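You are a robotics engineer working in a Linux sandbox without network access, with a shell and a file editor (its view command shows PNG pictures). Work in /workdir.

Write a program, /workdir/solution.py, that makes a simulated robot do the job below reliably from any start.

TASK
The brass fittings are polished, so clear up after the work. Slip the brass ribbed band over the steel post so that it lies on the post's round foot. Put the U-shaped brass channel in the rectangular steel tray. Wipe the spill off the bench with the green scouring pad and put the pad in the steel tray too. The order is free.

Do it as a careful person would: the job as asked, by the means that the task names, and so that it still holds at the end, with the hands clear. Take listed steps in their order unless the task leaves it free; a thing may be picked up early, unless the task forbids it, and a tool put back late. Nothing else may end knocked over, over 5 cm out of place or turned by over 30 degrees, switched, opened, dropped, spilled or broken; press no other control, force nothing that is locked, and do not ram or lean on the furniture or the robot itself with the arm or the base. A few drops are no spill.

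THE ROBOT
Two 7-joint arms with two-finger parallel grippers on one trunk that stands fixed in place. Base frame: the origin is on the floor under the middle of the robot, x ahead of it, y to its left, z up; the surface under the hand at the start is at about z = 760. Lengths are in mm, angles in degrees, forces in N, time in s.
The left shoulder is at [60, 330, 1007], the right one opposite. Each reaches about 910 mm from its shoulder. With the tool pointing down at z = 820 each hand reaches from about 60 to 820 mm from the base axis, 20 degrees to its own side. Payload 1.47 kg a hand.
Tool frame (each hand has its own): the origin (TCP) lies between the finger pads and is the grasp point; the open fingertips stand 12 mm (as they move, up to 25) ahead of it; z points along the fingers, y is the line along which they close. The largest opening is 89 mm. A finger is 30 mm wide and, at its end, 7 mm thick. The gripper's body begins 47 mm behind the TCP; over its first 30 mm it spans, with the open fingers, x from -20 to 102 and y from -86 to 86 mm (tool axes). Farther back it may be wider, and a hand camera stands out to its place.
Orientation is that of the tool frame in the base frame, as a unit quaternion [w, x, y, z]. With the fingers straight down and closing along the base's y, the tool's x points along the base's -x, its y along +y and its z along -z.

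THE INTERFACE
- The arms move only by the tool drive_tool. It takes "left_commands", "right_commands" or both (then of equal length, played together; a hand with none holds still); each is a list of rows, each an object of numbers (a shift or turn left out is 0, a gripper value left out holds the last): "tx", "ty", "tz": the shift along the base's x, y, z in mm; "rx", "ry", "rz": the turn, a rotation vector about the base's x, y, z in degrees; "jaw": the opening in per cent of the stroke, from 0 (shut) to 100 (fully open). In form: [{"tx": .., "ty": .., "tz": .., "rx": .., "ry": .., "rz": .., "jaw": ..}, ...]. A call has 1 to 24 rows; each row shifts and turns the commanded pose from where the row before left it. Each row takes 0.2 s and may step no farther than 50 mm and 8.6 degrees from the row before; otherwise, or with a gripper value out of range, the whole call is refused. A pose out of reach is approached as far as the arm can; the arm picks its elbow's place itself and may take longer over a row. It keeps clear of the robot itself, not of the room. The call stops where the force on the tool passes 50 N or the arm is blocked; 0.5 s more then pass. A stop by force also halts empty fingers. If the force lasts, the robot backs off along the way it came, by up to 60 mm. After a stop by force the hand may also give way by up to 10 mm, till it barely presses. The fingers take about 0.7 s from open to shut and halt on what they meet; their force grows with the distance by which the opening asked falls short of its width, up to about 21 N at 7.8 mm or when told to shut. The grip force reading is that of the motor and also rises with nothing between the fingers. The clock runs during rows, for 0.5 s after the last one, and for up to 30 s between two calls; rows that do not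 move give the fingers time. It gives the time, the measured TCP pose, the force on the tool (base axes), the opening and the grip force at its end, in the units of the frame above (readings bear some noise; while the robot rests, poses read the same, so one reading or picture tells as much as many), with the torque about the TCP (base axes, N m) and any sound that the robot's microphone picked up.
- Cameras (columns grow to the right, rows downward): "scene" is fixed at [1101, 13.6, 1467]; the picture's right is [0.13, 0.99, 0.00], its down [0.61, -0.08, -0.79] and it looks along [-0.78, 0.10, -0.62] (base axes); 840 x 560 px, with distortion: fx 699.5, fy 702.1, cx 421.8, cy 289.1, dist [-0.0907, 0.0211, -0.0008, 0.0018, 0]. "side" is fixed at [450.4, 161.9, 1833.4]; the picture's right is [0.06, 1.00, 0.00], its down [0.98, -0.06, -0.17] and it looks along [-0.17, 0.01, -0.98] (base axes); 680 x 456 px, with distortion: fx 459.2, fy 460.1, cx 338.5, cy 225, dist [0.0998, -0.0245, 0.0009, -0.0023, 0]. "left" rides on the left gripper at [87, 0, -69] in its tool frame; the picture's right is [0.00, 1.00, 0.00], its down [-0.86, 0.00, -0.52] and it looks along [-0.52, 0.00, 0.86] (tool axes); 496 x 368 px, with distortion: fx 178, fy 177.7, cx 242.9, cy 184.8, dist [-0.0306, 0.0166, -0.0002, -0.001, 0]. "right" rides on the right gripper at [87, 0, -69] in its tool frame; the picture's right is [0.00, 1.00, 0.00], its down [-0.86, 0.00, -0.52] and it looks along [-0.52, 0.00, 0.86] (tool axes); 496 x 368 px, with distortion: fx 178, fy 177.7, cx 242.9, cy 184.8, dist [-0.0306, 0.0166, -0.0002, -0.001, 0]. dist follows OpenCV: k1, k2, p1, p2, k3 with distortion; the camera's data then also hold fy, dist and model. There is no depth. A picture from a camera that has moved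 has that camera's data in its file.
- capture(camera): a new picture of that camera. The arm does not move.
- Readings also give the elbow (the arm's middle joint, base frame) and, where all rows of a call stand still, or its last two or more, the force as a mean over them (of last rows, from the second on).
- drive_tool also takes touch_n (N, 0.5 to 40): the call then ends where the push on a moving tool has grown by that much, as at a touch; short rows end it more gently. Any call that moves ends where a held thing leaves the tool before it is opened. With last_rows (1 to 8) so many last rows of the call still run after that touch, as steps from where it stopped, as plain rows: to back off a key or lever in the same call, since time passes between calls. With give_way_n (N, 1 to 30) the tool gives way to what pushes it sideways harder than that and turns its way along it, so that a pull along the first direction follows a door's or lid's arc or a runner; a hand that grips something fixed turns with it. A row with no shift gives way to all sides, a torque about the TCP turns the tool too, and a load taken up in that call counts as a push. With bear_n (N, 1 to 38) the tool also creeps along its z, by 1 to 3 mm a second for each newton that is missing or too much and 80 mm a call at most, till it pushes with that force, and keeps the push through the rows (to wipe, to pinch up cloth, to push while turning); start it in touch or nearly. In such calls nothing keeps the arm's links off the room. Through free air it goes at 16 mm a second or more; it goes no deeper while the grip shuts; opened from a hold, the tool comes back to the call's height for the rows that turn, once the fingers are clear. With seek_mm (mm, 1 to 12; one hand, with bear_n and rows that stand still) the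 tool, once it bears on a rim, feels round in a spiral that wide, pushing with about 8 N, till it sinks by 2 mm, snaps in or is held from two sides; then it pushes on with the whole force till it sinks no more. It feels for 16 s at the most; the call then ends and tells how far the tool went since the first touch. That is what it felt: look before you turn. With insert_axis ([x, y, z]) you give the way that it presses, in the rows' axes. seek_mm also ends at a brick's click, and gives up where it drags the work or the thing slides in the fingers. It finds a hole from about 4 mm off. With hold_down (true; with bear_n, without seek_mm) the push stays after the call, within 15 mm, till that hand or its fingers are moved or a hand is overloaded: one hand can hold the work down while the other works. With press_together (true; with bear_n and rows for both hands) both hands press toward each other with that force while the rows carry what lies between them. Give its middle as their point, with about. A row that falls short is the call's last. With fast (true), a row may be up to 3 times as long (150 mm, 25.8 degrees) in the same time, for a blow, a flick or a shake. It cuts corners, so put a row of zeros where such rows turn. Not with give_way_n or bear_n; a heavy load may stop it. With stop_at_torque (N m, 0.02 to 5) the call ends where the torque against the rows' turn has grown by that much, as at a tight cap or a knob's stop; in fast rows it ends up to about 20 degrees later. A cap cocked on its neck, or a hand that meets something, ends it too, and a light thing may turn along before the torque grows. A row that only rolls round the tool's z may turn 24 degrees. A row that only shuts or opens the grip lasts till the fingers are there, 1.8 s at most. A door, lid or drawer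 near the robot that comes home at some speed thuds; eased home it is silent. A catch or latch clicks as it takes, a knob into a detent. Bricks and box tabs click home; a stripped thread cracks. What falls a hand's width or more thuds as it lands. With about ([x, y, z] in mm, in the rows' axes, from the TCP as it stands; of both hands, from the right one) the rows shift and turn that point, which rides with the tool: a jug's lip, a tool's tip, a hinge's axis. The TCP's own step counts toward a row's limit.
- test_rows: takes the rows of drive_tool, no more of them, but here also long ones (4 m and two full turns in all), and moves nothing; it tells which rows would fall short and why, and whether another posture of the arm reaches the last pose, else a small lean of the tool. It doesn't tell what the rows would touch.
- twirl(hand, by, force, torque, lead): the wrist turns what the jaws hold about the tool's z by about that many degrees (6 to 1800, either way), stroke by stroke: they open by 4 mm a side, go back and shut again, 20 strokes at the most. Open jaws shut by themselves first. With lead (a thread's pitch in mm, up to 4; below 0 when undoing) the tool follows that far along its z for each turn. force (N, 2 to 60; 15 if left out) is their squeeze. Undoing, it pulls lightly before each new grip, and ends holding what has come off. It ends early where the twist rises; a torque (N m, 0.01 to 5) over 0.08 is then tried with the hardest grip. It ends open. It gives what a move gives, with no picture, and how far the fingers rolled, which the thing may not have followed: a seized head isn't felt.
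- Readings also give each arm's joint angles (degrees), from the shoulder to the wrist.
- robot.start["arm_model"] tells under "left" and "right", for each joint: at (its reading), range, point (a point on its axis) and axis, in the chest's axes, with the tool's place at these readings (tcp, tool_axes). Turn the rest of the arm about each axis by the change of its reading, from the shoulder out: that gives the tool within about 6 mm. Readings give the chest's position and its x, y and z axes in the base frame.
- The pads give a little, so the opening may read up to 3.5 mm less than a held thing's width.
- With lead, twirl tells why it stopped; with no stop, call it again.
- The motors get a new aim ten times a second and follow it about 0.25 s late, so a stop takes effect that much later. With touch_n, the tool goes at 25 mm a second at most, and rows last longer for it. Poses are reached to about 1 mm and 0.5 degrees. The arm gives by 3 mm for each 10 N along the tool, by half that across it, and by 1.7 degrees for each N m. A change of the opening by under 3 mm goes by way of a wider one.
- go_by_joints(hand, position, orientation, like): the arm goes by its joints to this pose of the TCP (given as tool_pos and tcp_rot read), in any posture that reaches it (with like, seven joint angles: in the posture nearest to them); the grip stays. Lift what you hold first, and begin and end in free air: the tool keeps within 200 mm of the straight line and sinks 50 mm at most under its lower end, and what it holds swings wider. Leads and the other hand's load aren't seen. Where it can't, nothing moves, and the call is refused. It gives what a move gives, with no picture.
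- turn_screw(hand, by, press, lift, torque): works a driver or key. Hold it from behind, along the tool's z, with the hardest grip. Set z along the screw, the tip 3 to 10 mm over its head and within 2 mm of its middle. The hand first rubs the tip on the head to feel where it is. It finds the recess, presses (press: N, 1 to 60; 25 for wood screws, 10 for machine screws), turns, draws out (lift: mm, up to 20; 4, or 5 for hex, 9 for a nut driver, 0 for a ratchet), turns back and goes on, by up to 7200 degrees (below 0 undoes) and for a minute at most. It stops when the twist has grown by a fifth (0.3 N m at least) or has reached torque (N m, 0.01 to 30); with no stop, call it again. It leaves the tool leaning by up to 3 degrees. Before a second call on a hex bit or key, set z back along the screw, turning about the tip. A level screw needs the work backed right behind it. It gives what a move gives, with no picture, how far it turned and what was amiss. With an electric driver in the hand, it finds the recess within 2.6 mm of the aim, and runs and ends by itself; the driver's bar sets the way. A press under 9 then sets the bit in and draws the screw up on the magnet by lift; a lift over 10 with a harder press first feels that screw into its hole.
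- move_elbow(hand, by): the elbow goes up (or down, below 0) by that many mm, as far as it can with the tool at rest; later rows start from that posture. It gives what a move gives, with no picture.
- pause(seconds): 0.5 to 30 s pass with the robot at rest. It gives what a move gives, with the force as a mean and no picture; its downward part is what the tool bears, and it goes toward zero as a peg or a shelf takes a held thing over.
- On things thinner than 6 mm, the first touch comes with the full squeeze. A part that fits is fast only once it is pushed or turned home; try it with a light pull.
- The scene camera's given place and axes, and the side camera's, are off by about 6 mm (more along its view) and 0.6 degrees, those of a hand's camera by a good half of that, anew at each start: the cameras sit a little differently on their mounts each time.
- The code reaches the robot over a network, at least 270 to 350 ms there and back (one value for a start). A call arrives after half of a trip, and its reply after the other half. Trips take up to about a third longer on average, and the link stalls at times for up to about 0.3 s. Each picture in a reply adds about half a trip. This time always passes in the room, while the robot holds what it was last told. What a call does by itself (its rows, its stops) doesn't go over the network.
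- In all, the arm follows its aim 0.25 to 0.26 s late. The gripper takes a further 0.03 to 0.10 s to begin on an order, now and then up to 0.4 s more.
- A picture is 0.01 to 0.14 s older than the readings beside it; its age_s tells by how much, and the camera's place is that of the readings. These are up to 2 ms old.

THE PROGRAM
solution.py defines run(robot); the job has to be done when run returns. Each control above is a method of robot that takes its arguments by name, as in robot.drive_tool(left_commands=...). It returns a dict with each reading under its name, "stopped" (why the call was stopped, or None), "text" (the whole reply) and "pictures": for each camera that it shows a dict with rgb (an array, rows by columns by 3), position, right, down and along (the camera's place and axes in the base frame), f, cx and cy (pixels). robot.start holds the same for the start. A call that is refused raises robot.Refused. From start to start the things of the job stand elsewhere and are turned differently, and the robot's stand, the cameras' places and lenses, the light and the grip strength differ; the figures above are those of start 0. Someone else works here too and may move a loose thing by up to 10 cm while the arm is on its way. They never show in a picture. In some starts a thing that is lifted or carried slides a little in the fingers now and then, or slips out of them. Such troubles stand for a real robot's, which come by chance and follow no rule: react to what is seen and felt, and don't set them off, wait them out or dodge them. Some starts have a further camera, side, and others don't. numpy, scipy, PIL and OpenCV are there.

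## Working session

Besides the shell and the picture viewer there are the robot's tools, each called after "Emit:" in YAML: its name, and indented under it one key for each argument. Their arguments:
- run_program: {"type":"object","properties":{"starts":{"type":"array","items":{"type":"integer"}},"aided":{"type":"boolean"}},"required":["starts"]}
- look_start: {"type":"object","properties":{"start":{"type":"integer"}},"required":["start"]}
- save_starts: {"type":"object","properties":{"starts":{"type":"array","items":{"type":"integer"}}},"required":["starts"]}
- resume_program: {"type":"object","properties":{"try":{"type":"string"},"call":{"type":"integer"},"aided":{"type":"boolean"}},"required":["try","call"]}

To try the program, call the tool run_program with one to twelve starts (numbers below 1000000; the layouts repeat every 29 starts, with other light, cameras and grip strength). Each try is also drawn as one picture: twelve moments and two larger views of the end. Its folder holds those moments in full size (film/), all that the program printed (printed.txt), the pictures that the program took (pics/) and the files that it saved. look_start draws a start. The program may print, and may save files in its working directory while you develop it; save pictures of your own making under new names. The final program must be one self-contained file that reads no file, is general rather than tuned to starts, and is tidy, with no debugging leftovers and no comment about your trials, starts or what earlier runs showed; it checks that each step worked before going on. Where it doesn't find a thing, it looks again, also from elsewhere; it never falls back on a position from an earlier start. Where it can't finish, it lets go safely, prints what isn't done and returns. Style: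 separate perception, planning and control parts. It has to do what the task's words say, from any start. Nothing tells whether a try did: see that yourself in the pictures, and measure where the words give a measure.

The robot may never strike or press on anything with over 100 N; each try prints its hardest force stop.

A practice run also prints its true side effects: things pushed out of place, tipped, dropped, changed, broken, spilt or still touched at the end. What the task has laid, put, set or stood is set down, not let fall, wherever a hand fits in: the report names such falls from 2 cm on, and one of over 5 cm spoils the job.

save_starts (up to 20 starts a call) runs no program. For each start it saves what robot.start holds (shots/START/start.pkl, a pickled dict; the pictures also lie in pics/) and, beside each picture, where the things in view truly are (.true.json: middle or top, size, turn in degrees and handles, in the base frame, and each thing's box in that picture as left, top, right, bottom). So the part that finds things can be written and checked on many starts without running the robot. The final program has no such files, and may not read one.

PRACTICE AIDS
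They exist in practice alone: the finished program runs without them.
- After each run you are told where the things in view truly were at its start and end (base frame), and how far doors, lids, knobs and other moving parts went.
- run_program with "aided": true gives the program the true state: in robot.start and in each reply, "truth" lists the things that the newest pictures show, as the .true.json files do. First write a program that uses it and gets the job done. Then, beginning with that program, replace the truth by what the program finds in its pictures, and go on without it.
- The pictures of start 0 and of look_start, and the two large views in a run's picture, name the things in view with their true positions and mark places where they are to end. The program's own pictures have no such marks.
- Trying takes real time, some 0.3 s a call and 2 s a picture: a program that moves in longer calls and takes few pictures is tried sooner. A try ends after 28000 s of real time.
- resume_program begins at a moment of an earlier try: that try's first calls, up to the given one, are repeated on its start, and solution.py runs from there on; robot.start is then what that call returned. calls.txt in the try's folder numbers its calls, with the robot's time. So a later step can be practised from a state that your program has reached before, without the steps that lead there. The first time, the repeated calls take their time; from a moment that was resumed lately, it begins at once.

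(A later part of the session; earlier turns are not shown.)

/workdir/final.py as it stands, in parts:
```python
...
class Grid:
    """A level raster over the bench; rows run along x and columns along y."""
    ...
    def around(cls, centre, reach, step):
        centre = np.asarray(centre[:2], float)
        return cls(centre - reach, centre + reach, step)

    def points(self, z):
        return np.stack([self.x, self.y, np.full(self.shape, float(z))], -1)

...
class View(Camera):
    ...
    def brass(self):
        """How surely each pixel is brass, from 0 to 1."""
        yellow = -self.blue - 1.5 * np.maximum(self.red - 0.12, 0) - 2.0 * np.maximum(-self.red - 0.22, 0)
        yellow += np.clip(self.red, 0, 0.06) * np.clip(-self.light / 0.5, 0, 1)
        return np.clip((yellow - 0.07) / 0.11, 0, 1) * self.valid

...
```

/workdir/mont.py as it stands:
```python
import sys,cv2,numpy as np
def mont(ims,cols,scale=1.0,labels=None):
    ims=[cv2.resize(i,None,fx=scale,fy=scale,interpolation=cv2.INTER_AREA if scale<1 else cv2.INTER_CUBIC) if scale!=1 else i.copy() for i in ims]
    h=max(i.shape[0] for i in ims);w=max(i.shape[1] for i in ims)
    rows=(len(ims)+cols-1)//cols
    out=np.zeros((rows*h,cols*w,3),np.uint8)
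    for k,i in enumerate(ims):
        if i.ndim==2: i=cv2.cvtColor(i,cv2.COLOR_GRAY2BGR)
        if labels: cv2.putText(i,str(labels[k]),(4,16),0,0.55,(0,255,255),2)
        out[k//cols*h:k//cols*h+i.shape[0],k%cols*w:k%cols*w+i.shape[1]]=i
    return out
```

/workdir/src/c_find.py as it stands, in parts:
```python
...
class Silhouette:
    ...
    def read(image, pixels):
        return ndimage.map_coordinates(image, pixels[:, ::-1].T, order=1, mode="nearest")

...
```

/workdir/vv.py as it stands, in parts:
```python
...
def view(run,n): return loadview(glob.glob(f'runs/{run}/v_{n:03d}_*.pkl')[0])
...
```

```bash
cd /workdir && cat src/d_plan.py; cat devtail.py; cat pdev.py vv.py ed.py build.sh
```

```text
# ======================================================================================
# Planning
# ======================================================================================

SHOULDER = np.array([60.0, 330.0, 1007.0])
TRAVEL_Z = BENCH_Z + POST_HEIGHT + 65       # the empty hand passes over the post at this height
CARRY_Z = BENCH_Z + TRAY_HEIGHT + 15        # the underside of a load passes over the low things at this height
CLUTTER_HEIGHT = 40.0
BAND_PICK_TILT, BAND_THREAD_TILT = 43.0, 47.0       # the hand has to lean this far to get past the post
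BAND_AHEAD, POST_AHEAD = 1.5, 4.5                   # of the TCP, along the hand's yaw
PAD_BITE = 44.0
PAD_HANG = 60.0


@dataclass(frozen=True)
class Pose:
    """A tool pose. The camera trails behind along yaw, which isn't wrapped; tilt leans the tool back over it."""
    position: np.ndarray
    yaw: float
    tilt: float = 0.0

    @property
    def axes(self):
        return turn("ZY", (self.yaw, 180 - self.tilt))

    def carry(self, points):
        return self.position + np.asarray(points, float) @ self.axes.T

    def shifted(self, offset):
        return replace(self, position=self.position + offset)

    def raised(self, by):
        return self.shifted(np.array([0, 0, by]))

    def at_height(self, z):
        return self.raised(z - self.position[2])

    def towards(self, other, share):
        return Pose(self.position + share * (other.position - self.position),
                    self.yaw + share * (other.yaw - self.yaw), self.tilt + share * (other.tilt - self.tilt))

    def holding(self, thing):
        """The thing in the tool's frame."""
        return Thing((thing.position - self.position) @ self.axes, self.axes.T @ thing.axes, thing.score)

    def placing(self, held):
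        """A thing that is given in the tool's frame, in the base frame."""
        return Thing(self.carry(held.position), self.axes @ held.axes, held.score)


@dataclass(frozen=True)
class Grasp:
    pose: Pose
    opening: float
    width: float


def bearing(vector):
    return float(np.degrees(np.arctan2(vector[1], vector[0])))


def pose_at(position, yaw, tilt=0.0):
    """The pose with its yaw wound the way that the last joint can follow."""
    outward = bearing(position - SHOULDER)
    return Pose(np.asarray(position, float), outward - (outward - yaw) % 360, tilt)


def interpolate(poses, step, angle=6.0):
    """The poses after the first, with others put in between so that no step is longer than given."""
    path = []
    for a, b in zip(poses, poses[1:]):
        count = int(np.ceil(max(np.linalg.norm(b.position - a.position) / step,
                                np.hypot(b.yaw - a.yaw, b.tilt - a.tilt) / angle, 1e-6)))
        path += [a.towards(b, (i + 1) / count) for i in range(count)]
    return path


def wrist_point(pose):
    along = pose.axes[:, 2]
    inward = np.r_[(SHOULDER - pose.position)[:2], 0]
    inward -= along * (inward @ along)
    return pose.position - 247 * along + 76 * inward / np.linalg.norm(inward)


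def strain(pose):
    """A cost that grows as the arm comes near the end of its reach or of the last joint's range."""
    wrist = wrist_point(pose) - SHOULDER
    twist = pose.yaw - bearing(pose.position - SHOULDER)
    excess = (np.linalg.norm(wrist) - 605, 230 - np.hypot(*wrist[:2]), 1.5 * (twist + 60), 1.5 * (-300 - twist))
    return float(np.sum(np.maximum(excess, 0) ** 2)) / 2


def within_reach(pose):
    """The pose, drawn in towards the shoulder if the arm can't get there."""
    while np.linalg.norm(wrist_point(pose) - SHOULDER) > 620:
        pose = pose.shifted(-5 * heading(bearing(pose.position - SHOULDER)))
    return pose


HAND_BODY = np.concatenate([box_surface((-22, -55, -77), (22, 55, -47)),
                            box_surface((-38, -52, -150), (38, 52, -77), 15),
                            box_surface((-56, -17, -125), (-38, 17, -82)),
                            box_surface((20, -24, -100), (98, 24, -66)),
                            box_surface((98, -24, -100), (108, 24, -82)),
                            [46 * heading(yaw) - (0, 0, z) for yaw in range(0, 360, 20) for z in range(150, 290, 20)]])
WRIST_BODY = np.array([62 * turn("yz", (pitch, yaw))[:, 0] for pitch in range(-75, 90, 30) for yaw in range(0, 360, 30)])


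def hand_points(opening):
    """Points on the surface of the hand, in the tool's frame."""
    half, tip = opening / 2, fingertip_reach(opening)
    finger = np.concatenate([box_surface((-15, half, tip - 30), (15, half + 8, tip)),
                             box_surface((-15, half, tip - 45), (15, half + 18, tip - 28)),
                             box_surface((-15, half + 15, -100), (15, half + 42, tip - 54))])
    return np.concatenate([HAND_BODY, finger, finger * (1, -1, 1)])


def fingertip_depth(opening, tilt):
    """How far the lowest corner of the fingers lies under the TCP."""
    return fingertip_reach(opening) * np.cos(np.radians(tilt)) + 15 * abs(np.sin(np.radians(tilt)))


def load_points(name, held):
    """Points on the outside of a held thing, in the tool's frame."""
    corners = SHAPES[name].reshape(-1, 3)
    return held.carry(box_surface(corners.min(axis=0), corners.max(axis=0)) if name != "band" else corners[::2])


def pad_points(depth):
    """Points around the pinched pad, whose wings reach this far beyond the TCP."""
    return box_surface((-PAD_WIDTH / 2, -PAD_LENGTH / 2, 15), (PAD_WIDTH / 2, PAD_LENGTH / 2, depth))


class Obstacles:
    """The things on the bench as upright prisms, each with a weight for how much it matters to stay clear."""

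    def __init__(self, scene, *ignored):
        self.grid, self.post = scene.grid, scene.post
        cells, from_post = self.grid.points(BENCH_Z), self.grid.distance(scene.post.position)
        prisms = {"post": (from_post < POST_RADIUS, POST_HEIGHT, 4.0),
                  "foot": (from_post < FOOT_RADIUS, FOOT_HEIGHT, 0.5),
                  "tray": (inside_tray(scene.tray, cells, -2) & ~inside_tray(scene.tray, cells, 6), TRAY_HEIGHT, 1.0),
                  "clutter": (scene.clutter, CLUTTER_HEIGHT, 0.3)}
        for name, shape in SHAPES.items():
            if scene.things[name] is not None:
                points = scene.things[name].carry(shape)
                prisms[name] = (footprint(self.grid, points), points[..., 2].max() - BENCH_Z, 1.0)
        self.names = [name for name in prisms if name not in ignored]
        masks, heights, weights = zip(*(prisms[name] for name in self.names))
        self.distances = np.stack([self._signed_distance(mask) for mask in masks], -1)
        self.tops, self.weights = BENCH_Z + np.array(heights), np.array(weights)

    def _signed_distance(self, mask):
        outside, inside = (np.minimum(cv2.distanceTransform(m.astype(np.uint8), cv2.DIST_L2, 5), 400)
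                           for m in (~mask, mask))
        return (outside - inside) * self.grid.step

    def gaps(self, pose, points):
        """The distance of the hand, with these points, from each prism; negative inside."""
        points = np.concatenate([pose.carry(points), wrist_point(pose) + WRIST_BODY])
        cells = np.clip(np.round((points[:, :2] - self.grid.low) / self.grid.step).astype(int),
                        0, np.array(self.grid.shape) - 1)
        beside, above = self.distances[cells[:, 0], cells[:, 1]], points[:, 2:] - self.tops
        apart = np.hypot(np.maximum(beside, 0), np.maximum(above, 0)) + np.minimum(np.maximum(beside, above), 0)
        return apart.min(axis=0)

    def clearance(self, pose, points):
        """The least gap, leaving out the clutter, whose height is only a guess."""
        return min(gap for name, gap in zip(self.names, self.gaps(pose, points)) if name != "clutter")

    def crowding(self, pose, points, comfortable=22.0):
        return float(self.weights @ np.maximum(comfortable - self.gaps(pose, points), 0) ** 2)


def cheapest(options):
    """The option with the least cost among (cost, option) pairs, or None."""
    return min(options, key=lambda pair: pair[0], default=(0, None))[1]


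def choose_grasp(grasps, obstacles):
    """The best of some (dislike, grasp) pairs among those that the hand fits into."""
    options = []
    for dislike, grasp in grasps:
        points = hand_points(grasp.opening)
        if obstacles.clearance(grasp.pose, points) > 1:
            options.append((dislike + strain(grasp.pose) + obstacles.crowding(grasp.pose, points), grasp))
    return cheapest(options)


def plan_channel_grasp(scene):
    """Across the walls if the hand fits in that way, else from end to end."""
    channel = scene.things["channel"]
    heights = channel.carry(SHAPES["channel"])[..., 2]
    holds = [(12 * abs(shift), 1, (shift, 0, -14), CHANNEL_WIDTH) for shift in (0, -12, 12)]
    holds.append((900, 0, (0, 20, -12), CHANNEL_LENGTH))
    grasps = []
    for (dislike, axis, spot, width), side, tilt in itertools.product(holds, (90, -90), (0, 15, -15)):
        closing = channel.axes[:, axis]
        if abs(closing[2]) < 0.2:
            z = max(heights.min() + fingertip_depth(width, tilt) + 0.5, heights.max() - 30)
            pose = pose_at(np.r_[channel.carry(spot)[:2], z], bearing(closing) + side, tilt)
            grasps.append((dislike + 25 * abs(tilt) + 0.2 * abs(pose.yaw + 150),
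                           Grasp(pose, min(width + 20, FULL_OPENING), width)))
    return choose_grasp(grasps, Obstacles(scene, "channel", "foot"))


def plan_band_grasp(scene, tilt):
    """Across the lying band's diameter."""
    band = scene.things["band"]
    z = band.position[2] - BAND_HEIGHT / 2 + fingertip_depth(2 * BAND_RADIUS, tilt) + 1.0
    poses = [pose_at(np.r_[band.position[:2], z] - BAND_AHEAD * heading(yaw), yaw, tilt) for yaw in range(0, 360, 10)]
    return choose_grasp([(abs(pose.yaw + 80), Grasp(pose, FULL_OPENING, 2 * BAND_RADIUS)) for pose in poses],
                        Obstacles(scene, "band"))


def plan_pad_grasp(scene):
    """A pinch along the pad's length, a little towards the end that has less clutter around it."""
    pad = scene.things["pad"]
    along = heading(pad.yaw)
    ends = [np.sum(scene.clutter & (scene.grid.distance(pad.position + side * along * PAD_LENGTH / 2) < 60))
            for side in (1, -1)]
    spot = pad.position + 12 * along * (1 if ends[0] < ends[1] else -1)
    z = floor_height(spot, scene.post, scene.tray) + PAD_THICKNESS + fingertip_reach(PAD_BITE)
    poses = [pose_at(np.r_[spot[:2], z], pad.yaw + side) for side in (90, -90)]
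    return choose_grasp([(abs(pose.yaw + 90), Grasp(pose, PAD_BITE, 1.5 * PAD_THICKNESS)) for pose in poses],
                        Obstacles(scene, "pad", "foot"))


def plan_tray_place(scene, name, points, z, tilts, last):
    """Where to set a load down in the tray; unless it is the last, it goes to the near end and leaves room."""
    tray, obstacles = scene.tray, Obstacles(scene, name)
    near_end = np.sign(tray.axes[:, 0] @ (SHOULDER - tray.position))
    options = []
    for along, across, quarter, tilt in itertools.product(range(-80, 81, 10), range(-40, 41, 10), range(4), tilts):
        pose = pose_at(np.r_[tray.carry((along, across, 0))[:2], z], tray.yaw + 90 * quarter, tilt)
        dislike = strain(pose) + 0.3 * abs(pose.yaw + 170) + 0.5 * abs(across) + 12 * abs(tilt - tilts[0])
        dislike += 0 if last else 3 * (80 - along * near_end)
        options.append((dislike + obstacles.crowding(pose, points, 24), pose))
    return cheapest(options)


def plan_threading(scene):
    """The pose in which the held band lies on the post's foot."""
    obstacles, points = Obstacles(scene, "post", "foot", "band"), hand_points(FULL_OPENING)
    z = scene.post.position[2] + fingertip_depth(2 * BAND_RADIUS, BAND_THREAD_TILT)
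    poses = [pose_at(np.r_[scene.post.position[:2], z] - POST_AHEAD * heading(yaw), yaw, BAND_THREAD_TILT)
             for yaw in range(0, 360, 5)]
    return cheapest([(abs(pose.yaw + 80) + strain(pose) + obstacles.crowding(pose, points), pose) for pose in poses])


def plan_strokes(scene, wet, points, z):
    """A zigzag over the wet points, along the fold of the pad, and held back where the hand would meet something."""
    obstacles, middle = Obstacles(scene, "pad"), np.r_[wet.mean(axis=0)[:2], z]
    options = []
    for yaw in range(0, 360, 15):
        along, across = ((wet - middle) @ heading(yaw + side) for side in (0, 90))
        lanes = np.linspace(across.min() - 4, across.max() + 4, int(np.ptp(across) / 14) + 3)
        start, poses, cost = pose_at(middle, yaw), [], 0.0
        for i, lane in enumerate(lanes):
            reach = along[np.abs(across - lane) < max(25, np.abs(across - lane).min() + 1)]
            end = start.shifted(lane * heading(yaw + 90) + (reach.max() + 8 if i % 2 else reach.min() - 8) * heading(yaw))
            share = next((s for s in np.linspace(1, 0, 11) if obstacles.clearance(start.towards(end, s), points) > 8), 0)
            poses.append(start.towards(end, share))
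            cost += obstacles.crowding(end, points) + strain(end)
        options.append((cost / len(lanes) + 0.2 * abs(start.yaw + 90), poses))
    return cheapest(options)


def around_post(start, goal, post, radius):
    """Poses that lead from start to goal outside a circle about the post, on the robot's side of it."""
    def on_circle(pose, angle):
        return replace(pose, position=np.r_[(post.position + radius * heading(angle))[:2], pose.position[2]])

    angles = [bearing(pose.position - post.position) % 360 for pose in (start, goal)]
    spans = [flat_distance(pose.position, post.position) for pose in (start, goal)]
    first, last = (on_circle(pose, angle) if span < radius else pose
                   for pose, angle, span in zip((start, goal), angles, spans))
    way = np.sign(angles[1] - angles[0])
    meets, leaves = (angle + sign * way * np.degrees(np.arccos(min(radius / span, 1)))
                     for angle, span, sign in zip(angles, spans, (1, -1)))
    arc = np.linspace(meets, leaves, int(abs(leaves - meets) / 15) + 2) if (leaves - meets) * way > 0 else []
    places = np.array([first.position, *(on_circle(first, angle).position for angle in arc), last.position])
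    covered = np.r_[0, np.cumsum(np.linalg.norm(np.diff(places, axis=0), axis=1) + 1e-6)]
    return [replace(first.towards(last, share), position=place)
            for share, place in zip(covered / covered[-1], places)] + [goal]


def plan_route(start, goal, points, obstacles):
    """Poses that lead from start to goal at their height if the post leaves room for that, else over the post."""
    wanted = min(14, obstacles.clearance(start, points) - 2, obstacles.clearance(goal, points) - 2)
    for route in ([goal], *(around_post(start, goal, obstacles.post, radius) for radius in (130, 155, 185))):
        path = interpolate([start, *route], 10)
        if all(obstacles.clearance(pose, points) >= wanted and strain(pose) < 1500 for pose in path):
            return route
    over = BENCH_Z + POST_HEIGHT + 25 + start.position[2] - start.carry(points)[:, 2].min()
    return [within_reach(start.at_height(over)), within_reach(goal.at_height(over)), goal]


def plan_inspection(scene, middle, points):
    """Two poses from which the camera, looking past the hanging pad, covers the bench around the given place."""
    obstacles = Obstacles(scene, "pad")
    pairs = [[pose_at(middle + ahead * heading(yaw), yaw) for ahead in (15, 115)] for yaw in range(0, 360, 15)]
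    return cheapest([(sum(obstacles.crowding(pose, points) + strain(pose) + abs(pose.yaw + 90)
                          + max(scene.edge + 50 - pose.position[0], 0) ** 2 for pose in pair), pair) for pair in pairs])


# ---- development only ----
import pickle as _pk, time as _tm, traceback as _tb
np.set_printoptions(precision=1, suppress=True, linewidth=200)
_LOG = open("log.txt", "w", buffering=1)
_S = {"n": 0, "truth": {}, "t": 0}
_NAMES = {"post": "ring post", "tray": "steel tray", "band": "brass ribbed band", "channel": "brass channel", "pad": "scouring pad"}
def _log(*a): print(*a, file=_LOG)
def _truth(rep):
    for t in rep.get("truth") or []:
        if "centre" in t and t["name"] in _NAMES.values():
            old = _S["truth"].get(t["name"])
            if old is None or np.abs(np.subtract(old["centre"], t["centre"])).max() > 2:
                _log("      TRUTH", t["name"], t["centre"], t.get("yaw"))
            _S["truth"][t["name"]] = t
class _Robot:
    def __init__(s, r):
        s._r = r; s.start = r.start; s.Refused = r.Refused; _truth(r.start)
        if "left_tool_pos" not in s.start: s.start = r.pause(seconds=0.5)
    def __getattr__(s, name):
        def call(**k):
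            _S["n"] += 1
            try: rep = getattr(s._r, name)(**k)
            except Exception as e:
                _log(_S["n"], name, "REFUSED", e); raise
            if name == "capture":
                _log(_S["n"], "capture", k["camera"]); _truth(rep)
            elif "left_tool_pos" in rep:
                rows = k.get("left_commands", [])
                _log(_S["n"], f"t={rep['time']:.0f}", name[:5], len(rows), {a: b for a, b in k.items() if a.endswith("_n")} or "",
                     [r["jaw"] for r in rows if "jaw" in r] or "", np.array(rep["left_tool_pos"]), "F", np.array(rep["left_wrist_force"]),
                     "op", rep["left_opening"], rep["left_grasp_force"], np.round(rep["left_joint angles"]).astype(int), (rep["stopped"] or "")[:130],
                     *[l[:150] for l in rep["text"].split("\n") if "sound" in l or "hear" in l])
            return rep
        return call
def _err(name, t):
    T = _S["truth"].get(_NAMES[name])
    if t is None: return "None"
    s = f"{t.position} yaw {t.yaw:.0f} up {t.axes[2,2]:.2f} s={t.score:.2f}"
    if T: s += f" ERR {t.position - T['centre']} {(t.yaw - T.get('yaw', 0) + 90) % 180 - 90:.0f}"
    return s
def _wrap(owner, name, after):
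    f = owner[name] if isinstance(owner, dict) else getattr(owner, name)
    def g(*a, **k):
        t = _tm.process_time(); r = f(*a, **k); after(r, _tm.process_time() - t, *a, **k); return r
    owner.__setitem__(name, g) if isinstance(owner, dict) else setattr(owner, name, g)
_G = globals()
_wrap(Scene, "find", lambda r, t, s, name, *a: _log(f"   find {name} {_err(name, r)} [{t:.1f}s]"))
_wrap(_G, "refit_brass", lambda r, t, kind, *a: _log(f"   refit {kind} {_err(kind, r)}"))
_wrap(_G, "find_pad", lambda r, t, *a: _log(f"   find_pad {_err('pad', r)}"))
_wrap(_G, "refit_held_band", lambda r, t, v, b: _log(f"   held {_err('band', r)} moved {(r.position - b.position) @ b.axes} turned {Rotation.from_matrix(b.axes.T @ r.axes).as_rotvec(degrees=True)}"))
_wrap(Scene, "wet_spots", lambda r, t, *a: _log(f"   wet {len(r[0])} seen {r[1]:.2f}"))
_wrap(Scene, "find_spill", lambda r, t, s, *a: _log("   spill", None if s.spill is None else (len(s.spill) * 6.25, s.spill.mean(0)), "edge", s.edge))
for _n in [n for n in _G if n.startswith("plan_") or n == "calibrate"]:
    _wrap(_G, _n, lambda r, t, *a, _n=_n, **k: _log(f"   {_n} [{t:.1f}s]", str(r).replace("position=array", "").replace("np.float64", "")[:330]))
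_wrap(Job, "look", lambda r, t, *a: _pk.dump((r.name, r.picture, r.hand, a[0].corrections.get(r.name)), open(f"v_{_S['n']:03d}_{r.name}.pkl", "wb")))
_init = Setback.__init__
Setback.__init__ = lambda s, m: (_log("SETBACK", m), _init(s, m))[1]
_run = run
def run(robot):
    try: _run(_Robot(robot))
    except Exception:
        _log(_tb.format_exc()); raise
import sys,time,glob,pickle,json,os
from mont import mont
exec(open('src/a_common.py').read()+''.join(open(f).read() for f in sorted(glob.glob('src/[bcde]_*.py'))))
np.set_printoptions(precision=2,suppress=True,linewidth=160)
import dev
def handpose(pic,opening=89):
    A=np.array([pic['right'],pic['down'],pic['along']]).T
    B=np.array([[0,1,0],[-0.856,0,-0.517],[-0.517,0,0.856]]).T
    R=Rotation.from_matrix(A@B.T).as_matrix()
    return np.array(pic['position'])-R@[86.8,0,-69.6],R,opening
def getviews(run,opening=89):
    V={}
    for f in sorted(glob.glob(f'runs/{run}/cap_*.pkl')):
        r=pickle.load(open(f,'rb'));n,p=list(r['pictures'].items())[0]
        V[os.path.basename(f)[7:-4]]=View(n,p,hand=handpose(p,opening) if n=='left' else None)
    return V
def bgr(v): return np.ascontiguousarray(v.picture['rgb'][...,::-1])
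def calibrated(s):
    V=getviews(f'006_start{s}')
    f=f'viz/cal{s}.pkl'
    if not os.path.exists(f): pickle.dump(calibrate([V[k] for k in V if k[-2]=='s']),open(f,'wb'))
    c=pickle.load(open(f,'rb'))
    return {k:v.corrected(c[v.name]) for k,v in V.items()}
STARTS=[1,2,4,5,14,16]
from pdev import *
def loadview(f):
    n,p,h,c=pickle.load(open(f,'rb'))
    return View(n,p,np.zeros(6) if c is None else c,h)
def view(run,n): return loadview(glob.glob(f'runs/{run}/v_{n:03d}_*.pkl')[0])
if __name__=='__main__':
    run=sys.argv[1];ns=[int(a) for a in sys.argv[2].split(',')]
    ims=[cv2.resize(bgr(view(run,n)),(496,368),interpolation=cv2.INTER_AREA) for n in ns]
    cv2.imwrite('viz/a.png',mont(ims,3,1,ns))
def sub(f,a,b):
    f='src/'+f; s=open(f).read(); assert a in s,(f,a); open(f,'w').write(s.replace(a,b))
def between(f,a,b,new):
    f='src/'+f; s=open(f).read(); i=s.index(a); j=s.index(b,i) if b else len(s); open(f,'w').write(s[:i]+new+s[j:])
A,B,C,D,E='a_common.py','b_view.py','c_find.py','d_plan.py','e_control.py'
#!/bin/sh
cat src/a_*.py src/b_*.py src/c_*.py src/d_*.py src/e_*.py > final.py
if [ "$1" = dev ]; then cat final.py devtail.py > solution.py; else cp final.py solution.py; fi
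python3 -c "import solution" && wc -l solution.py
```

```bash
cd /workdir && python3 vv.py 008_start1 34,39,41,55,60,42 && tail -30 runs/008_start1/log.txt | cut -c1-200; cat runs/008_start1/printed.txt; ls runs/008_start1 runs/008_start1/film
```

```text
   find_pad [ 552.3 -190.9  763.5] yaw 90 up 1.00 s=0.77 ERR [ 1.3 -1.9 -8.5] -90
   find pad [ 552.3 -190.9  763.5] yaw 90 up 1.00 s=0.77 ERR [ 1.3 -1.9 -8.5] -90 [1.3s]
   spill None edge 375.0
183 t=432 drive 13   [568.8 -74.1 992.5] F [-0.1 -0.4  0.1] op 89.0 0.0 [ 24  41  25  58 -16  84  97] 
184 capture left
   find channel [ 874.7 -354.8  780. ] yaw 163 up 1.00 s=0.88 ERR [ 430.7 -193.8   -4. ] -15 [1.2s]
185 capture scene
   find post [600.4  40.5 766. ] yaw 0 up 1.00 s=0.66 ERR [  0.4   0.5 -77. ] -90 [0.2s]
   plan_channel_grasp [0.1s] None
SETBACK the hand has no room at the channel
186 t=437 drive 3   [ 539.7  -52.2 1060.5] F [-0.6  0.1  0.5] op 89.0 0.0 [ 23  32  26  60 -14  90  97] 
187 t=438 drive 1  [100.0] [ 539.8  -52.1 1060.6] F [-1.1  0.   0.3] op 89.0 0.1 [ 23  32  26  60 -14  90  97] 
188 t=440 go_by 0   [ 478.9  521.1 1059.8] F [-0.7  0.6 -0.5] op 89.0 0.1 [-23  -4  -1 106   0  78 136] 
189 capture left
190 t=445 drive 12   [ 450.9  331.  1009.8] F [-0.4  0.7 -0.1] op 89.0 0.2 [-12 -17  11 127   3  70  87] 
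191 capture left
192 t=448 drive 12   [ 450.6 -120.  1059.4] F [-0.2 -0.5 -0.2] op 89.0 0.0 [ 25  29  36  67 -17  88  88] 
193 capture left
194 t=452 drive 9   [ 502.6  199.9 1029.5] F [-0.4 -0.2  0.3] op 89.0 0.0 [ -9  -4  24 110   2  73   5] 
195 capture left
196 t=455 drive 6   [ 481.1  420.2 1010.2] F [ 0.1 -0.8  0.1] op 89.0 0.0 [-20  -9   7 120   2  69 -14] 
197 capture left
198 capture scene
   find post [600.2  40.8 766. ] yaw 0 up 1.00 s=0.70 ERR [  0.2   0.8 -77. ] -90 [1.6s]
   find tray [ 508.1 -193.8  764. ] yaw 3 up 1.00 s=0.59 ERR [  0.1   2.2 -16. ] 1 [7.0s]
   find band [600.  41. 781.] yaw 0 up 1.00 s=0.89 ERR [0. 0. 0.] 2 [2.8s]
   find channel [ 444.1 -160.3  784. ] yaw -2 up 1.00 s=0.90 ERR [0.1 0.7 0. ] -0 [4.7s]
   find_pad [ 552.2 -191.   763.5] yaw 90 up 1.00 s=0.77 ERR [ 1.2 -2.  -8.5] -90
   find pad [ 552.2 -191.   763.5] yaw 90 up 1.00 s=0.77 ERR [ 1.2 -2.  -8.5] -90 [1.5s]
   spill None edge 375.0
Setback: the load has slipped from the fingers
Setback: the hand isn't where it was sent
Setback: the hand has no room at the channel
The job is done.
runs/008_start1:
calls.txt
film
film.png
log.txt
pics
printed.txt
solution.py
v_004_left.pkl
v_006_left.pkl
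v_008_left.pkl
v_010_left.pkl
v_012_left.pkl
v_013_scene.pkl
v_015_left.pkl
v_016_scene.pkl
v_021_left.pkl
v_030_left.pkl
v_032_left.pkl
v_034_left.pkl
v_036_left.pkl
v_038_left.pkl
v_039_scene.pkl
v_041_left.pkl
v_042_scene.pkl
v_051_left.pkl
v_053_left.pkl
v_055_left.pkl
v_057_left.pkl
v_059_left.pkl
v_060_scene.pkl
v_062_left.pkl
v_063_scene.pkl
v_068_left.pkl
v_075_left.pkl
v_076_scene.pkl
v_079_left.pkl
v_089_left.pkl
v_091_left.pkl
v_092_scene.pkl
v_097_left.pkl
v_104_left.pkl
v_106_left.pkl
v_122_left.pkl
v_124_left.pkl
v_140_left.pkl
v_142_left.pkl
v_155_left.pkl
v_157_left.pkl
v_159_left.pkl
v_160_scene.pkl
v_169_left.pkl
v_173_left.pkl
v_175_left.pkl
v_177_left.pkl
v_179_left.pkl
v_181_left.pkl
v_182_scene.pkl
v_184_left.pkl
v_185_scene.pkl
v_189_left.pkl
v_191_left.pkl
v_193_left.pkl
v_195_left.pkl
v_197_left.pkl
v_198_scene.pkl

runs/008_start1/film:
00_0s.png
01_22s.png
02_58s.png
03_84s.png
04_110s.png
05_138s.png
06_183s.png
07_219s.png
08_277s.png
09_347s.png
10_411s.png
11_457s.png
```

View /workdir/viz/a.png

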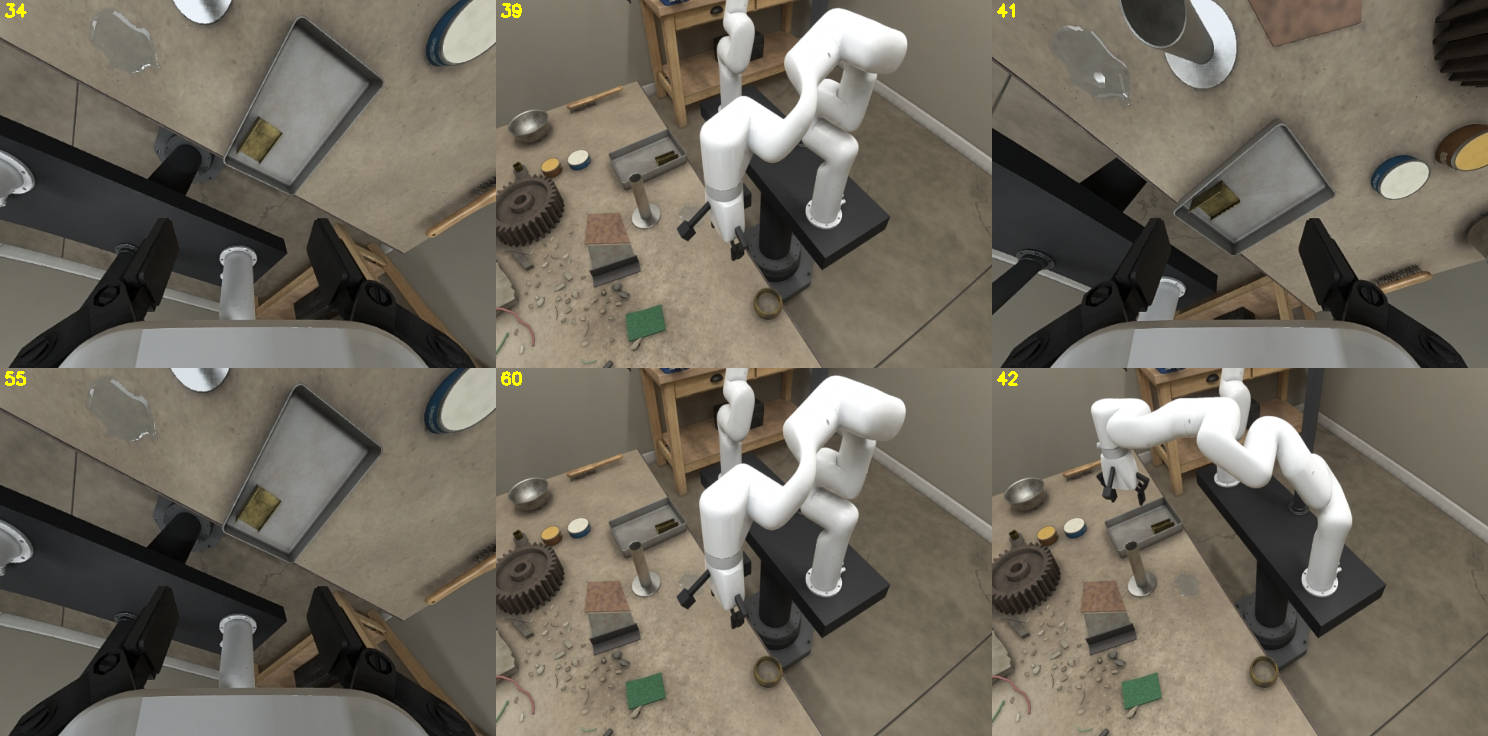

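```bash
cd /workdir && cat > t7.py <<'EOF'
from vv import *
def stats(v,p,r):
    g=Grid.around(p,r,2).points(p[2]); 
    b=v.read(v.brass(),g); m=b>0.5
    if m.sum()<5: return 'none'
    return ' '.join(f"{n}={np.percentile(v.read(im,g)[m],[10,50,90])}" for n,im in (('red',v.red),('blue',v.blue),('light',v.light)))+f' n={m.sum()}'
for n in (41,39,34):
    v=view('008_start1',n)
    print(n,'tin',stats(v,(865,-350,790),45)); print(n,'chan',stats(v,(444,-161,775),45))
for n in (4,6,13,15):
    v=view('008_start1',n)
    print(n,'band',stats(v,(406,499,780),45)); print(n,'chan',stats(v,(416,335,775),45))
EOF
python3 t7.py; ls shots | head -40; ls runs
```

```text
41 tin red=[0.06 0.1  0.23] blue=[-0.44 -0.42 -0.21] light=[-0.94  0.12  0.15] n=757
41 chan red=[-0.    0.02  0.04] blue=[-0.34 -0.29 -0.21] light=[-1.3  -0.74 -0.51] n=1189
39 tin red=[0.07 0.11 0.18] blue=[-0.42 -0.33 -0.17] light=[-0.93  0.06  0.09] n=1336
39 chan red=[0.01 0.03 0.06] blue=[-0.45 -0.32 -0.21] light=[-1.55 -1.31 -0.79] n=911
34 tin none
34 chan red=[0.01 0.02 0.03] blue=[-0.3  -0.27 -0.21] light=[-0.85 -0.35 -0.21] n=1086
4 band red=[0.03 0.05 0.08] blue=[-0.34 -0.21 -0.13] light=[-1.1  -0.67 -0.52] n=483
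4 chan red=[0.01 0.02 0.06] blue=[-0.31 -0.27 -0.2 ] light=[-1.14 -0.25 -0.09] n=1159
6 band red=[0.03 0.05 0.07] blue=[-0.31 -0.23 -0.13] light=[-0.81 -0.67 -0.52] n=276
6 chan red=[0.01 0.03 0.04] blue=[-0.31 -0.28 -0.24] light=[-0.72 -0.41 -0.25] n=1114
13 band red=[0.03 0.05 0.07] blue=[-0.28 -0.19 -0.12] light=[-1.05 -0.69 -0.45] n=599
13 chan red=[0.02 0.03 0.04] blue=[-0.31 -0.27 -0.18] light=[-0.93 -0.67 -0.46] n=866
15 band red=[0.03 0.05 0.07] blue=[-0.3  -0.22 -0.13] light=[-0.79 -0.63 -0.49] n=261
15 chan red=[0.01 0.02 0.04] blue=[-0.3  -0.27 -0.21] light=[-0.64 -0.32 -0.15] n=1108
0
1
10
11
12
13
14
15
16
17
18
19
2
3
4
5
6
7
8
9
002_start0
003_start0
004_start0
005_start0
006_start1
006_start14
006_start16
006_start2
006_start4
006_start5
007_start0
007_start16
008_start1
008_start2
008_start3
008_start4
```

```bash
cd /workdir && cat dev.py | head -60; cat t2.py; ls shots/1 shots/1/pics; for s in 2 3 4; do echo == $s; grep -E "wet|held|SETBACK|refit|find (band|channel|pad)" runs/008_start$s/log.txt | cut -c1-170; done
```

```text
import pickle,json,glob,os,cv2,numpy as np
from mont import mont
def load(s): return pickle.load(open(f'shots/{s}/start.pkl','rb'))
def truth(s):
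    T={}
    for f in glob.glob(f'shots/{s}/pics/*.true.json'):
        for t in json.load(open(f))['things']:
            if 'centre' in t: T.setdefault(t['name'],t)
    return T
def loadpic(p):
    d=json.load(open(p.replace('.png','.json')))
    d['rgb']=cv2.imread(p)[...,::-1].copy()
    return d
def proj(c,P):
    P=np.asarray(P,float)
    R=np.array([c['right'],c['down'],c['along']])
    q=(P-np.array(c['position']))@R.T
    z=np.maximum(q[...,2],1e-3)
    x=q[...,0]/z;y=q[...,1]/z
    k1,k2,p1,p2,k3=c['dist'];r2=x*x+y*y
    g=1+k1*r2+k2*r2*r2+k3*r2**3
    u=c['f']*(x*g+2*p1*x*y+p2*(r2+2*x*x))+c['cx']
    v=c['fy']*(y*g+p1*(r2+2*y*y)+2*p2*x*y)+c['cy']
    u=np.where(r2>4,-1,u)
    return np.stack([u,v],-1)
def ortho(c,x0,x1,y0,y1,z=760,res=1.0):
    X,Y=np.meshgrid(np.arange(x0,x1,res),np.arange(y0,y1,res),indexing='ij')
    uv=proj(c,np.stack([X,Y,np.full_like(X,z,dtype=float)],-1)).astype(np.float32)
    return cv2.remap(np.ascontiguousarray(c['rgb'][...,::-1]),uv[...,0],uv[...,1],cv2.INTER_CUBIC)
from pdev import *
def err(t,T,mod=360):
    return f"{(t.position-T['centre'])[:2]} {((t.yaw-T.get('yaw',-11.5)+mod/2)%mod-mod/2) if mod else 0:.1f} up{t.axes[2,2]:.1f} s={t.score:.2f}"
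for s in STARTS:
    V=calibrated(s);T=dev.truth(s);S=[V[k] for k in V if k[-2]=='s']
    t=time.time();post=find_post(S);t1=time.time();tray=find_tray(S);t2=time.time()
    print(s,'post',err(post,T['ring post'],0),'tray',err(tray,T['steel tray'],180),f'{t1-t:.1f} {t2-t1:.1f}')
    for kind,n,k in (('band','brass ribbed band','left_band'),('channel','brass channel','left_chan')):
        t=time.time();b=find_brass(kind,S,post,tray);t1=time.time();c=find_brass(kind,[V[k]],post,tray,b.position)
        print('   ',kind,err(b,T[n],360*(kind!='band')),'| close',err(c,T[n],360*(kind!='band')),f'{t1-t:.1f} {time.time()-t1:.1f}')
    p=find_pad(S);print('    pad',err(p,T['scouring pad'],180),err(find_pad([V['left_pad']],p.position),T['scouring pad'],180))
shots/1:
pics
start.pkl

shots/1/pics:
000_left.json
000_left.png
000_left.true.json
000_right.json
000_right.png
000_right.true.json
000_scene.json
000_scene.png
000_scene.true.json
000_side.json
000_side.png
000_side.true.json
== 2
   find band [557.4 227.7 775. ] yaw 0 up 1.00 s=0.91 ERR [ 0.4 -0.3  0. ] -66 [1.7s]
   find channel [417.6 318.9 780. ] yaw 89 up 1.00 s=0.99 ERR [ 0.6 -0.1  0. ] 0 [2.5s]
   find pad [669.9 418.1 763.5] yaw -11 up 1.00 s=0.99 ERR [-0.1 -0.9 -1.5] -11 [1.1s]
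   find channel [417.8 318.4 780. ] yaw 89 up 1.00 s=0.98 ERR [ 0.8 -0.6  0. ] -0 [0.6s]
   refit channel [418.  318.7 780. ] yaw 89 up 1.00 s=0.97 ERR [ 1.  -0.3  0. ] -0
   find channel [ 424.9 -127.4  784. ] yaw 147 up 1.00 s=0.97 ERR [1.9 2.6 0. ] 1 [0.1s]
   find band [557.2 227.8 775. ] yaw 0 up 1.00 s=0.91 ERR [ 0.2 -0.2  0. ] -66 [0.1s]
   refit band [558.  227.5 775. ] yaw -1 up 1.00 s=0.88 ERR [ 1.  -0.5  0. ] -67
   held [550.2  93.  962.1] yaw -85 up 0.99 s=0.61 ERR [0.2 2.  1.1] 44 moved [-0.7 -0.   1.3] turned [-0.1 -2.4  0. ]
   find band [550.8  89.3 781. ] yaw 0 up 1.00 s=0.86 ERR [-0.2 -0.7  0. ] -52 [0.4s]
   find pad [670.9 418.9 763.5] yaw -12 up 1.00 s=0.98 ERR [ 0.9 -0.1 -1.5] -12 [0.0s]
   wet 6647 seen 1.00
   wet 1201 seen 1.00
   wet 199 seen 1.00
   wet 8 seen 1.00
   find pad [ 502.  -191.5  763.5] yaw 56 up 1.00 s=0.84 ERR [-2.  -0.5 -6.5] 56 [0.0s]
   find band [550.8  89.6 781. ] yaw 0 up 1.00 s=0.90 ERR [-0.2 -0.4  0. ] -52 [1.7s]
   find channel [ 423.4 -129.6  784. ] yaw -34 up 1.00 s=0.94 ERR [0.4 0.4 0. ] -0 [2.5s]
   find pad [ 503.4 -192.4  763.5] yaw 55 up 1.00 s=0.86 ERR [-0.6 -1.4 -6.5] 55 [1.1s]
== 3
   find band [517.  570.9 775. ] yaw 0 up 1.00 s=0.92 ERR [-0.  -1.1  0. ] -57 [1.4s]
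   find channel [515.1 207.8 780. ] yaw 1 up 1.00 s=0.98 ERR [ 0.1 -1.2  0. ] -0 [1.9s]
   find pad [620.1 417.8 763.5] yaw -12 up 1.00 s=0.97 ERR [ 0.1 -1.2 -1.5] -12 [1.1s]
   find channel [515.4 208.1 780. ] yaw 1 up 1.00 s=0.98 ERR [ 0.4 -0.9  0. ] 0 [0.1s]
   refit channel [514.6 207.7 780. ] yaw 0 up 1.00 s=0.99 ERR [-0.4 -1.3  0. ] -1
   find channel [ 367.2 -126.4  784. ] yaw 156 up 1.00 s=0.97 ERR [0.2 1.6 0. ] 1 [0.1s]
   find band [517.5 571.5 775. ] yaw 0 up 1.00 s=0.94 ERR [ 0.5 -0.5  0. ] -57 [0.2s]
   refit band [517.7 571.5 775. ] yaw 2 up 1.00 s=0.93 ERR [ 0.7 -0.5  0. ] -55
   held [500.3  93.8 962.2] yaw -90 up 1.00 s=0.53 ERR [0.3 0.8 1.2] 43 moved [-2.   0.   1.5] turned [-0.1 -1.6  0. ]
   find band [500.5  88.  781. ] yaw 0 up 1.00 s=0.90 ERR [-0.5 -2.   0. ] -47 [0.4s]
   find pad [620.8 418.  763.5] yaw -12 up 1.00 s=0.96 ERR [ 0.8 -1.  -1.5] -12 [0.0s]
   wet 6843 seen 1.00
   wet 1096 seen 1.00
   wet 70 seen 1.00
   wet 21 seen 1.00
   find pad [ 464.  -181.6  763.5] yaw 63 up 1.00 s=0.75 ERR [-1.  -2.6 -7.5] 63 [0.0s]
   find band [500.9  88.5 781. ] yaw 0 up 1.00 s=0.90 ERR [-0.1 -1.5  0. ] -47 [1.9s]
   find channel [ 366.4 -129.4  784. ] yaw -24 up 1.00 s=0.94 ERR [-0.6 -1.4  0. ] 1 [3.5s]
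   find pad [ 465.9 -183.3  763.5] yaw 61 up 1.00 s=0.78 ERR [ 0.9 -4.3 -7.5] 61 [1.1s]
== 4
   find band [503.7 471.4 775. ] yaw 0 up 1.00 s=0.94 ERR [ 0.7 -0.6  0. ] -74 [1.1s]
   find channel [387.9 313.  780. ] yaw 17 up 1.00 s=0.98 ERR [0.9 0.  0. ] 1 [1.6s]
   find pad [671.1 367.9 763.5] yaw -11 up 1.00 s=0.99 ERR [ 1.1 -1.1 -1.5] -11 [1.2s]
   find channel [387.8 312.8 780. ] yaw 17 up 1.00 s=0.98 ERR [ 0.8 -0.2  0. ] 1 [0.2s]
   refit channel [387.  312.2 780. ] yaw 16 up 1.00 s=0.99 ERR [-0.  -0.8  0. ] -0
   find channel [ 370.7 -147.1  784. ] yaw 171 up 1.00 s=0.97 ERR [0.7 1.9 0. ] 1 [0.1s]
   find band [503.6 471.2 775. ] yaw 0 up 1.00 s=0.93 ERR [ 0.6 -0.8  0. ] -74 [0.1s]
   refit band [503.9 471.2 775. ] yaw 1 up 1.00 s=0.93 ERR [ 0.9 -0.8  0. ] -73
   held [550.3  46.1 961. ] yaw -90 up 0.99 s=0.58 ERR [0.3 1.1 1. ] 22 moved [-3.5  0.   0.5] turned [-0.9 -2.6  0. ]
   find band [551.1  40.4 781. ] yaw 0 up 1.00 s=0.84 ERR [ 0.1 -1.6  0. ] -68 [0.5s]
   find pad [671.2 368.8 763.5] yaw -12 up 1.00 s=0.96 ERR [ 1.2 -0.2 -1.5] -12 [0.0s]
   wet 6946 seen 1.00
   wet 994 seen 1.00
   wet 10 seen 1.00
   find pad [ 485.1 -178.8  763.5] yaw 80 up 1.00 s=0.71 ERR [-0.9  1.2 -8.5] 80 [0.0s]
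   find band [550.9  41.7 781. ] yaw 0 up 1.00 s=0.85 ERR [-0.1 -0.3  0. ] -68 [2.4s]
   find channel [ 370.8 -148.7  784. ] yaw -10 up 1.00 s=0.90 ERR [0.8 0.3 0. ] -0 [4.8s]
   find pad [ 485.1 -183.6  763.5] yaw 79 up 1.00 s=0.80 ERR [-0.9 -3.6 -8.5] 79 [1.5s]
```

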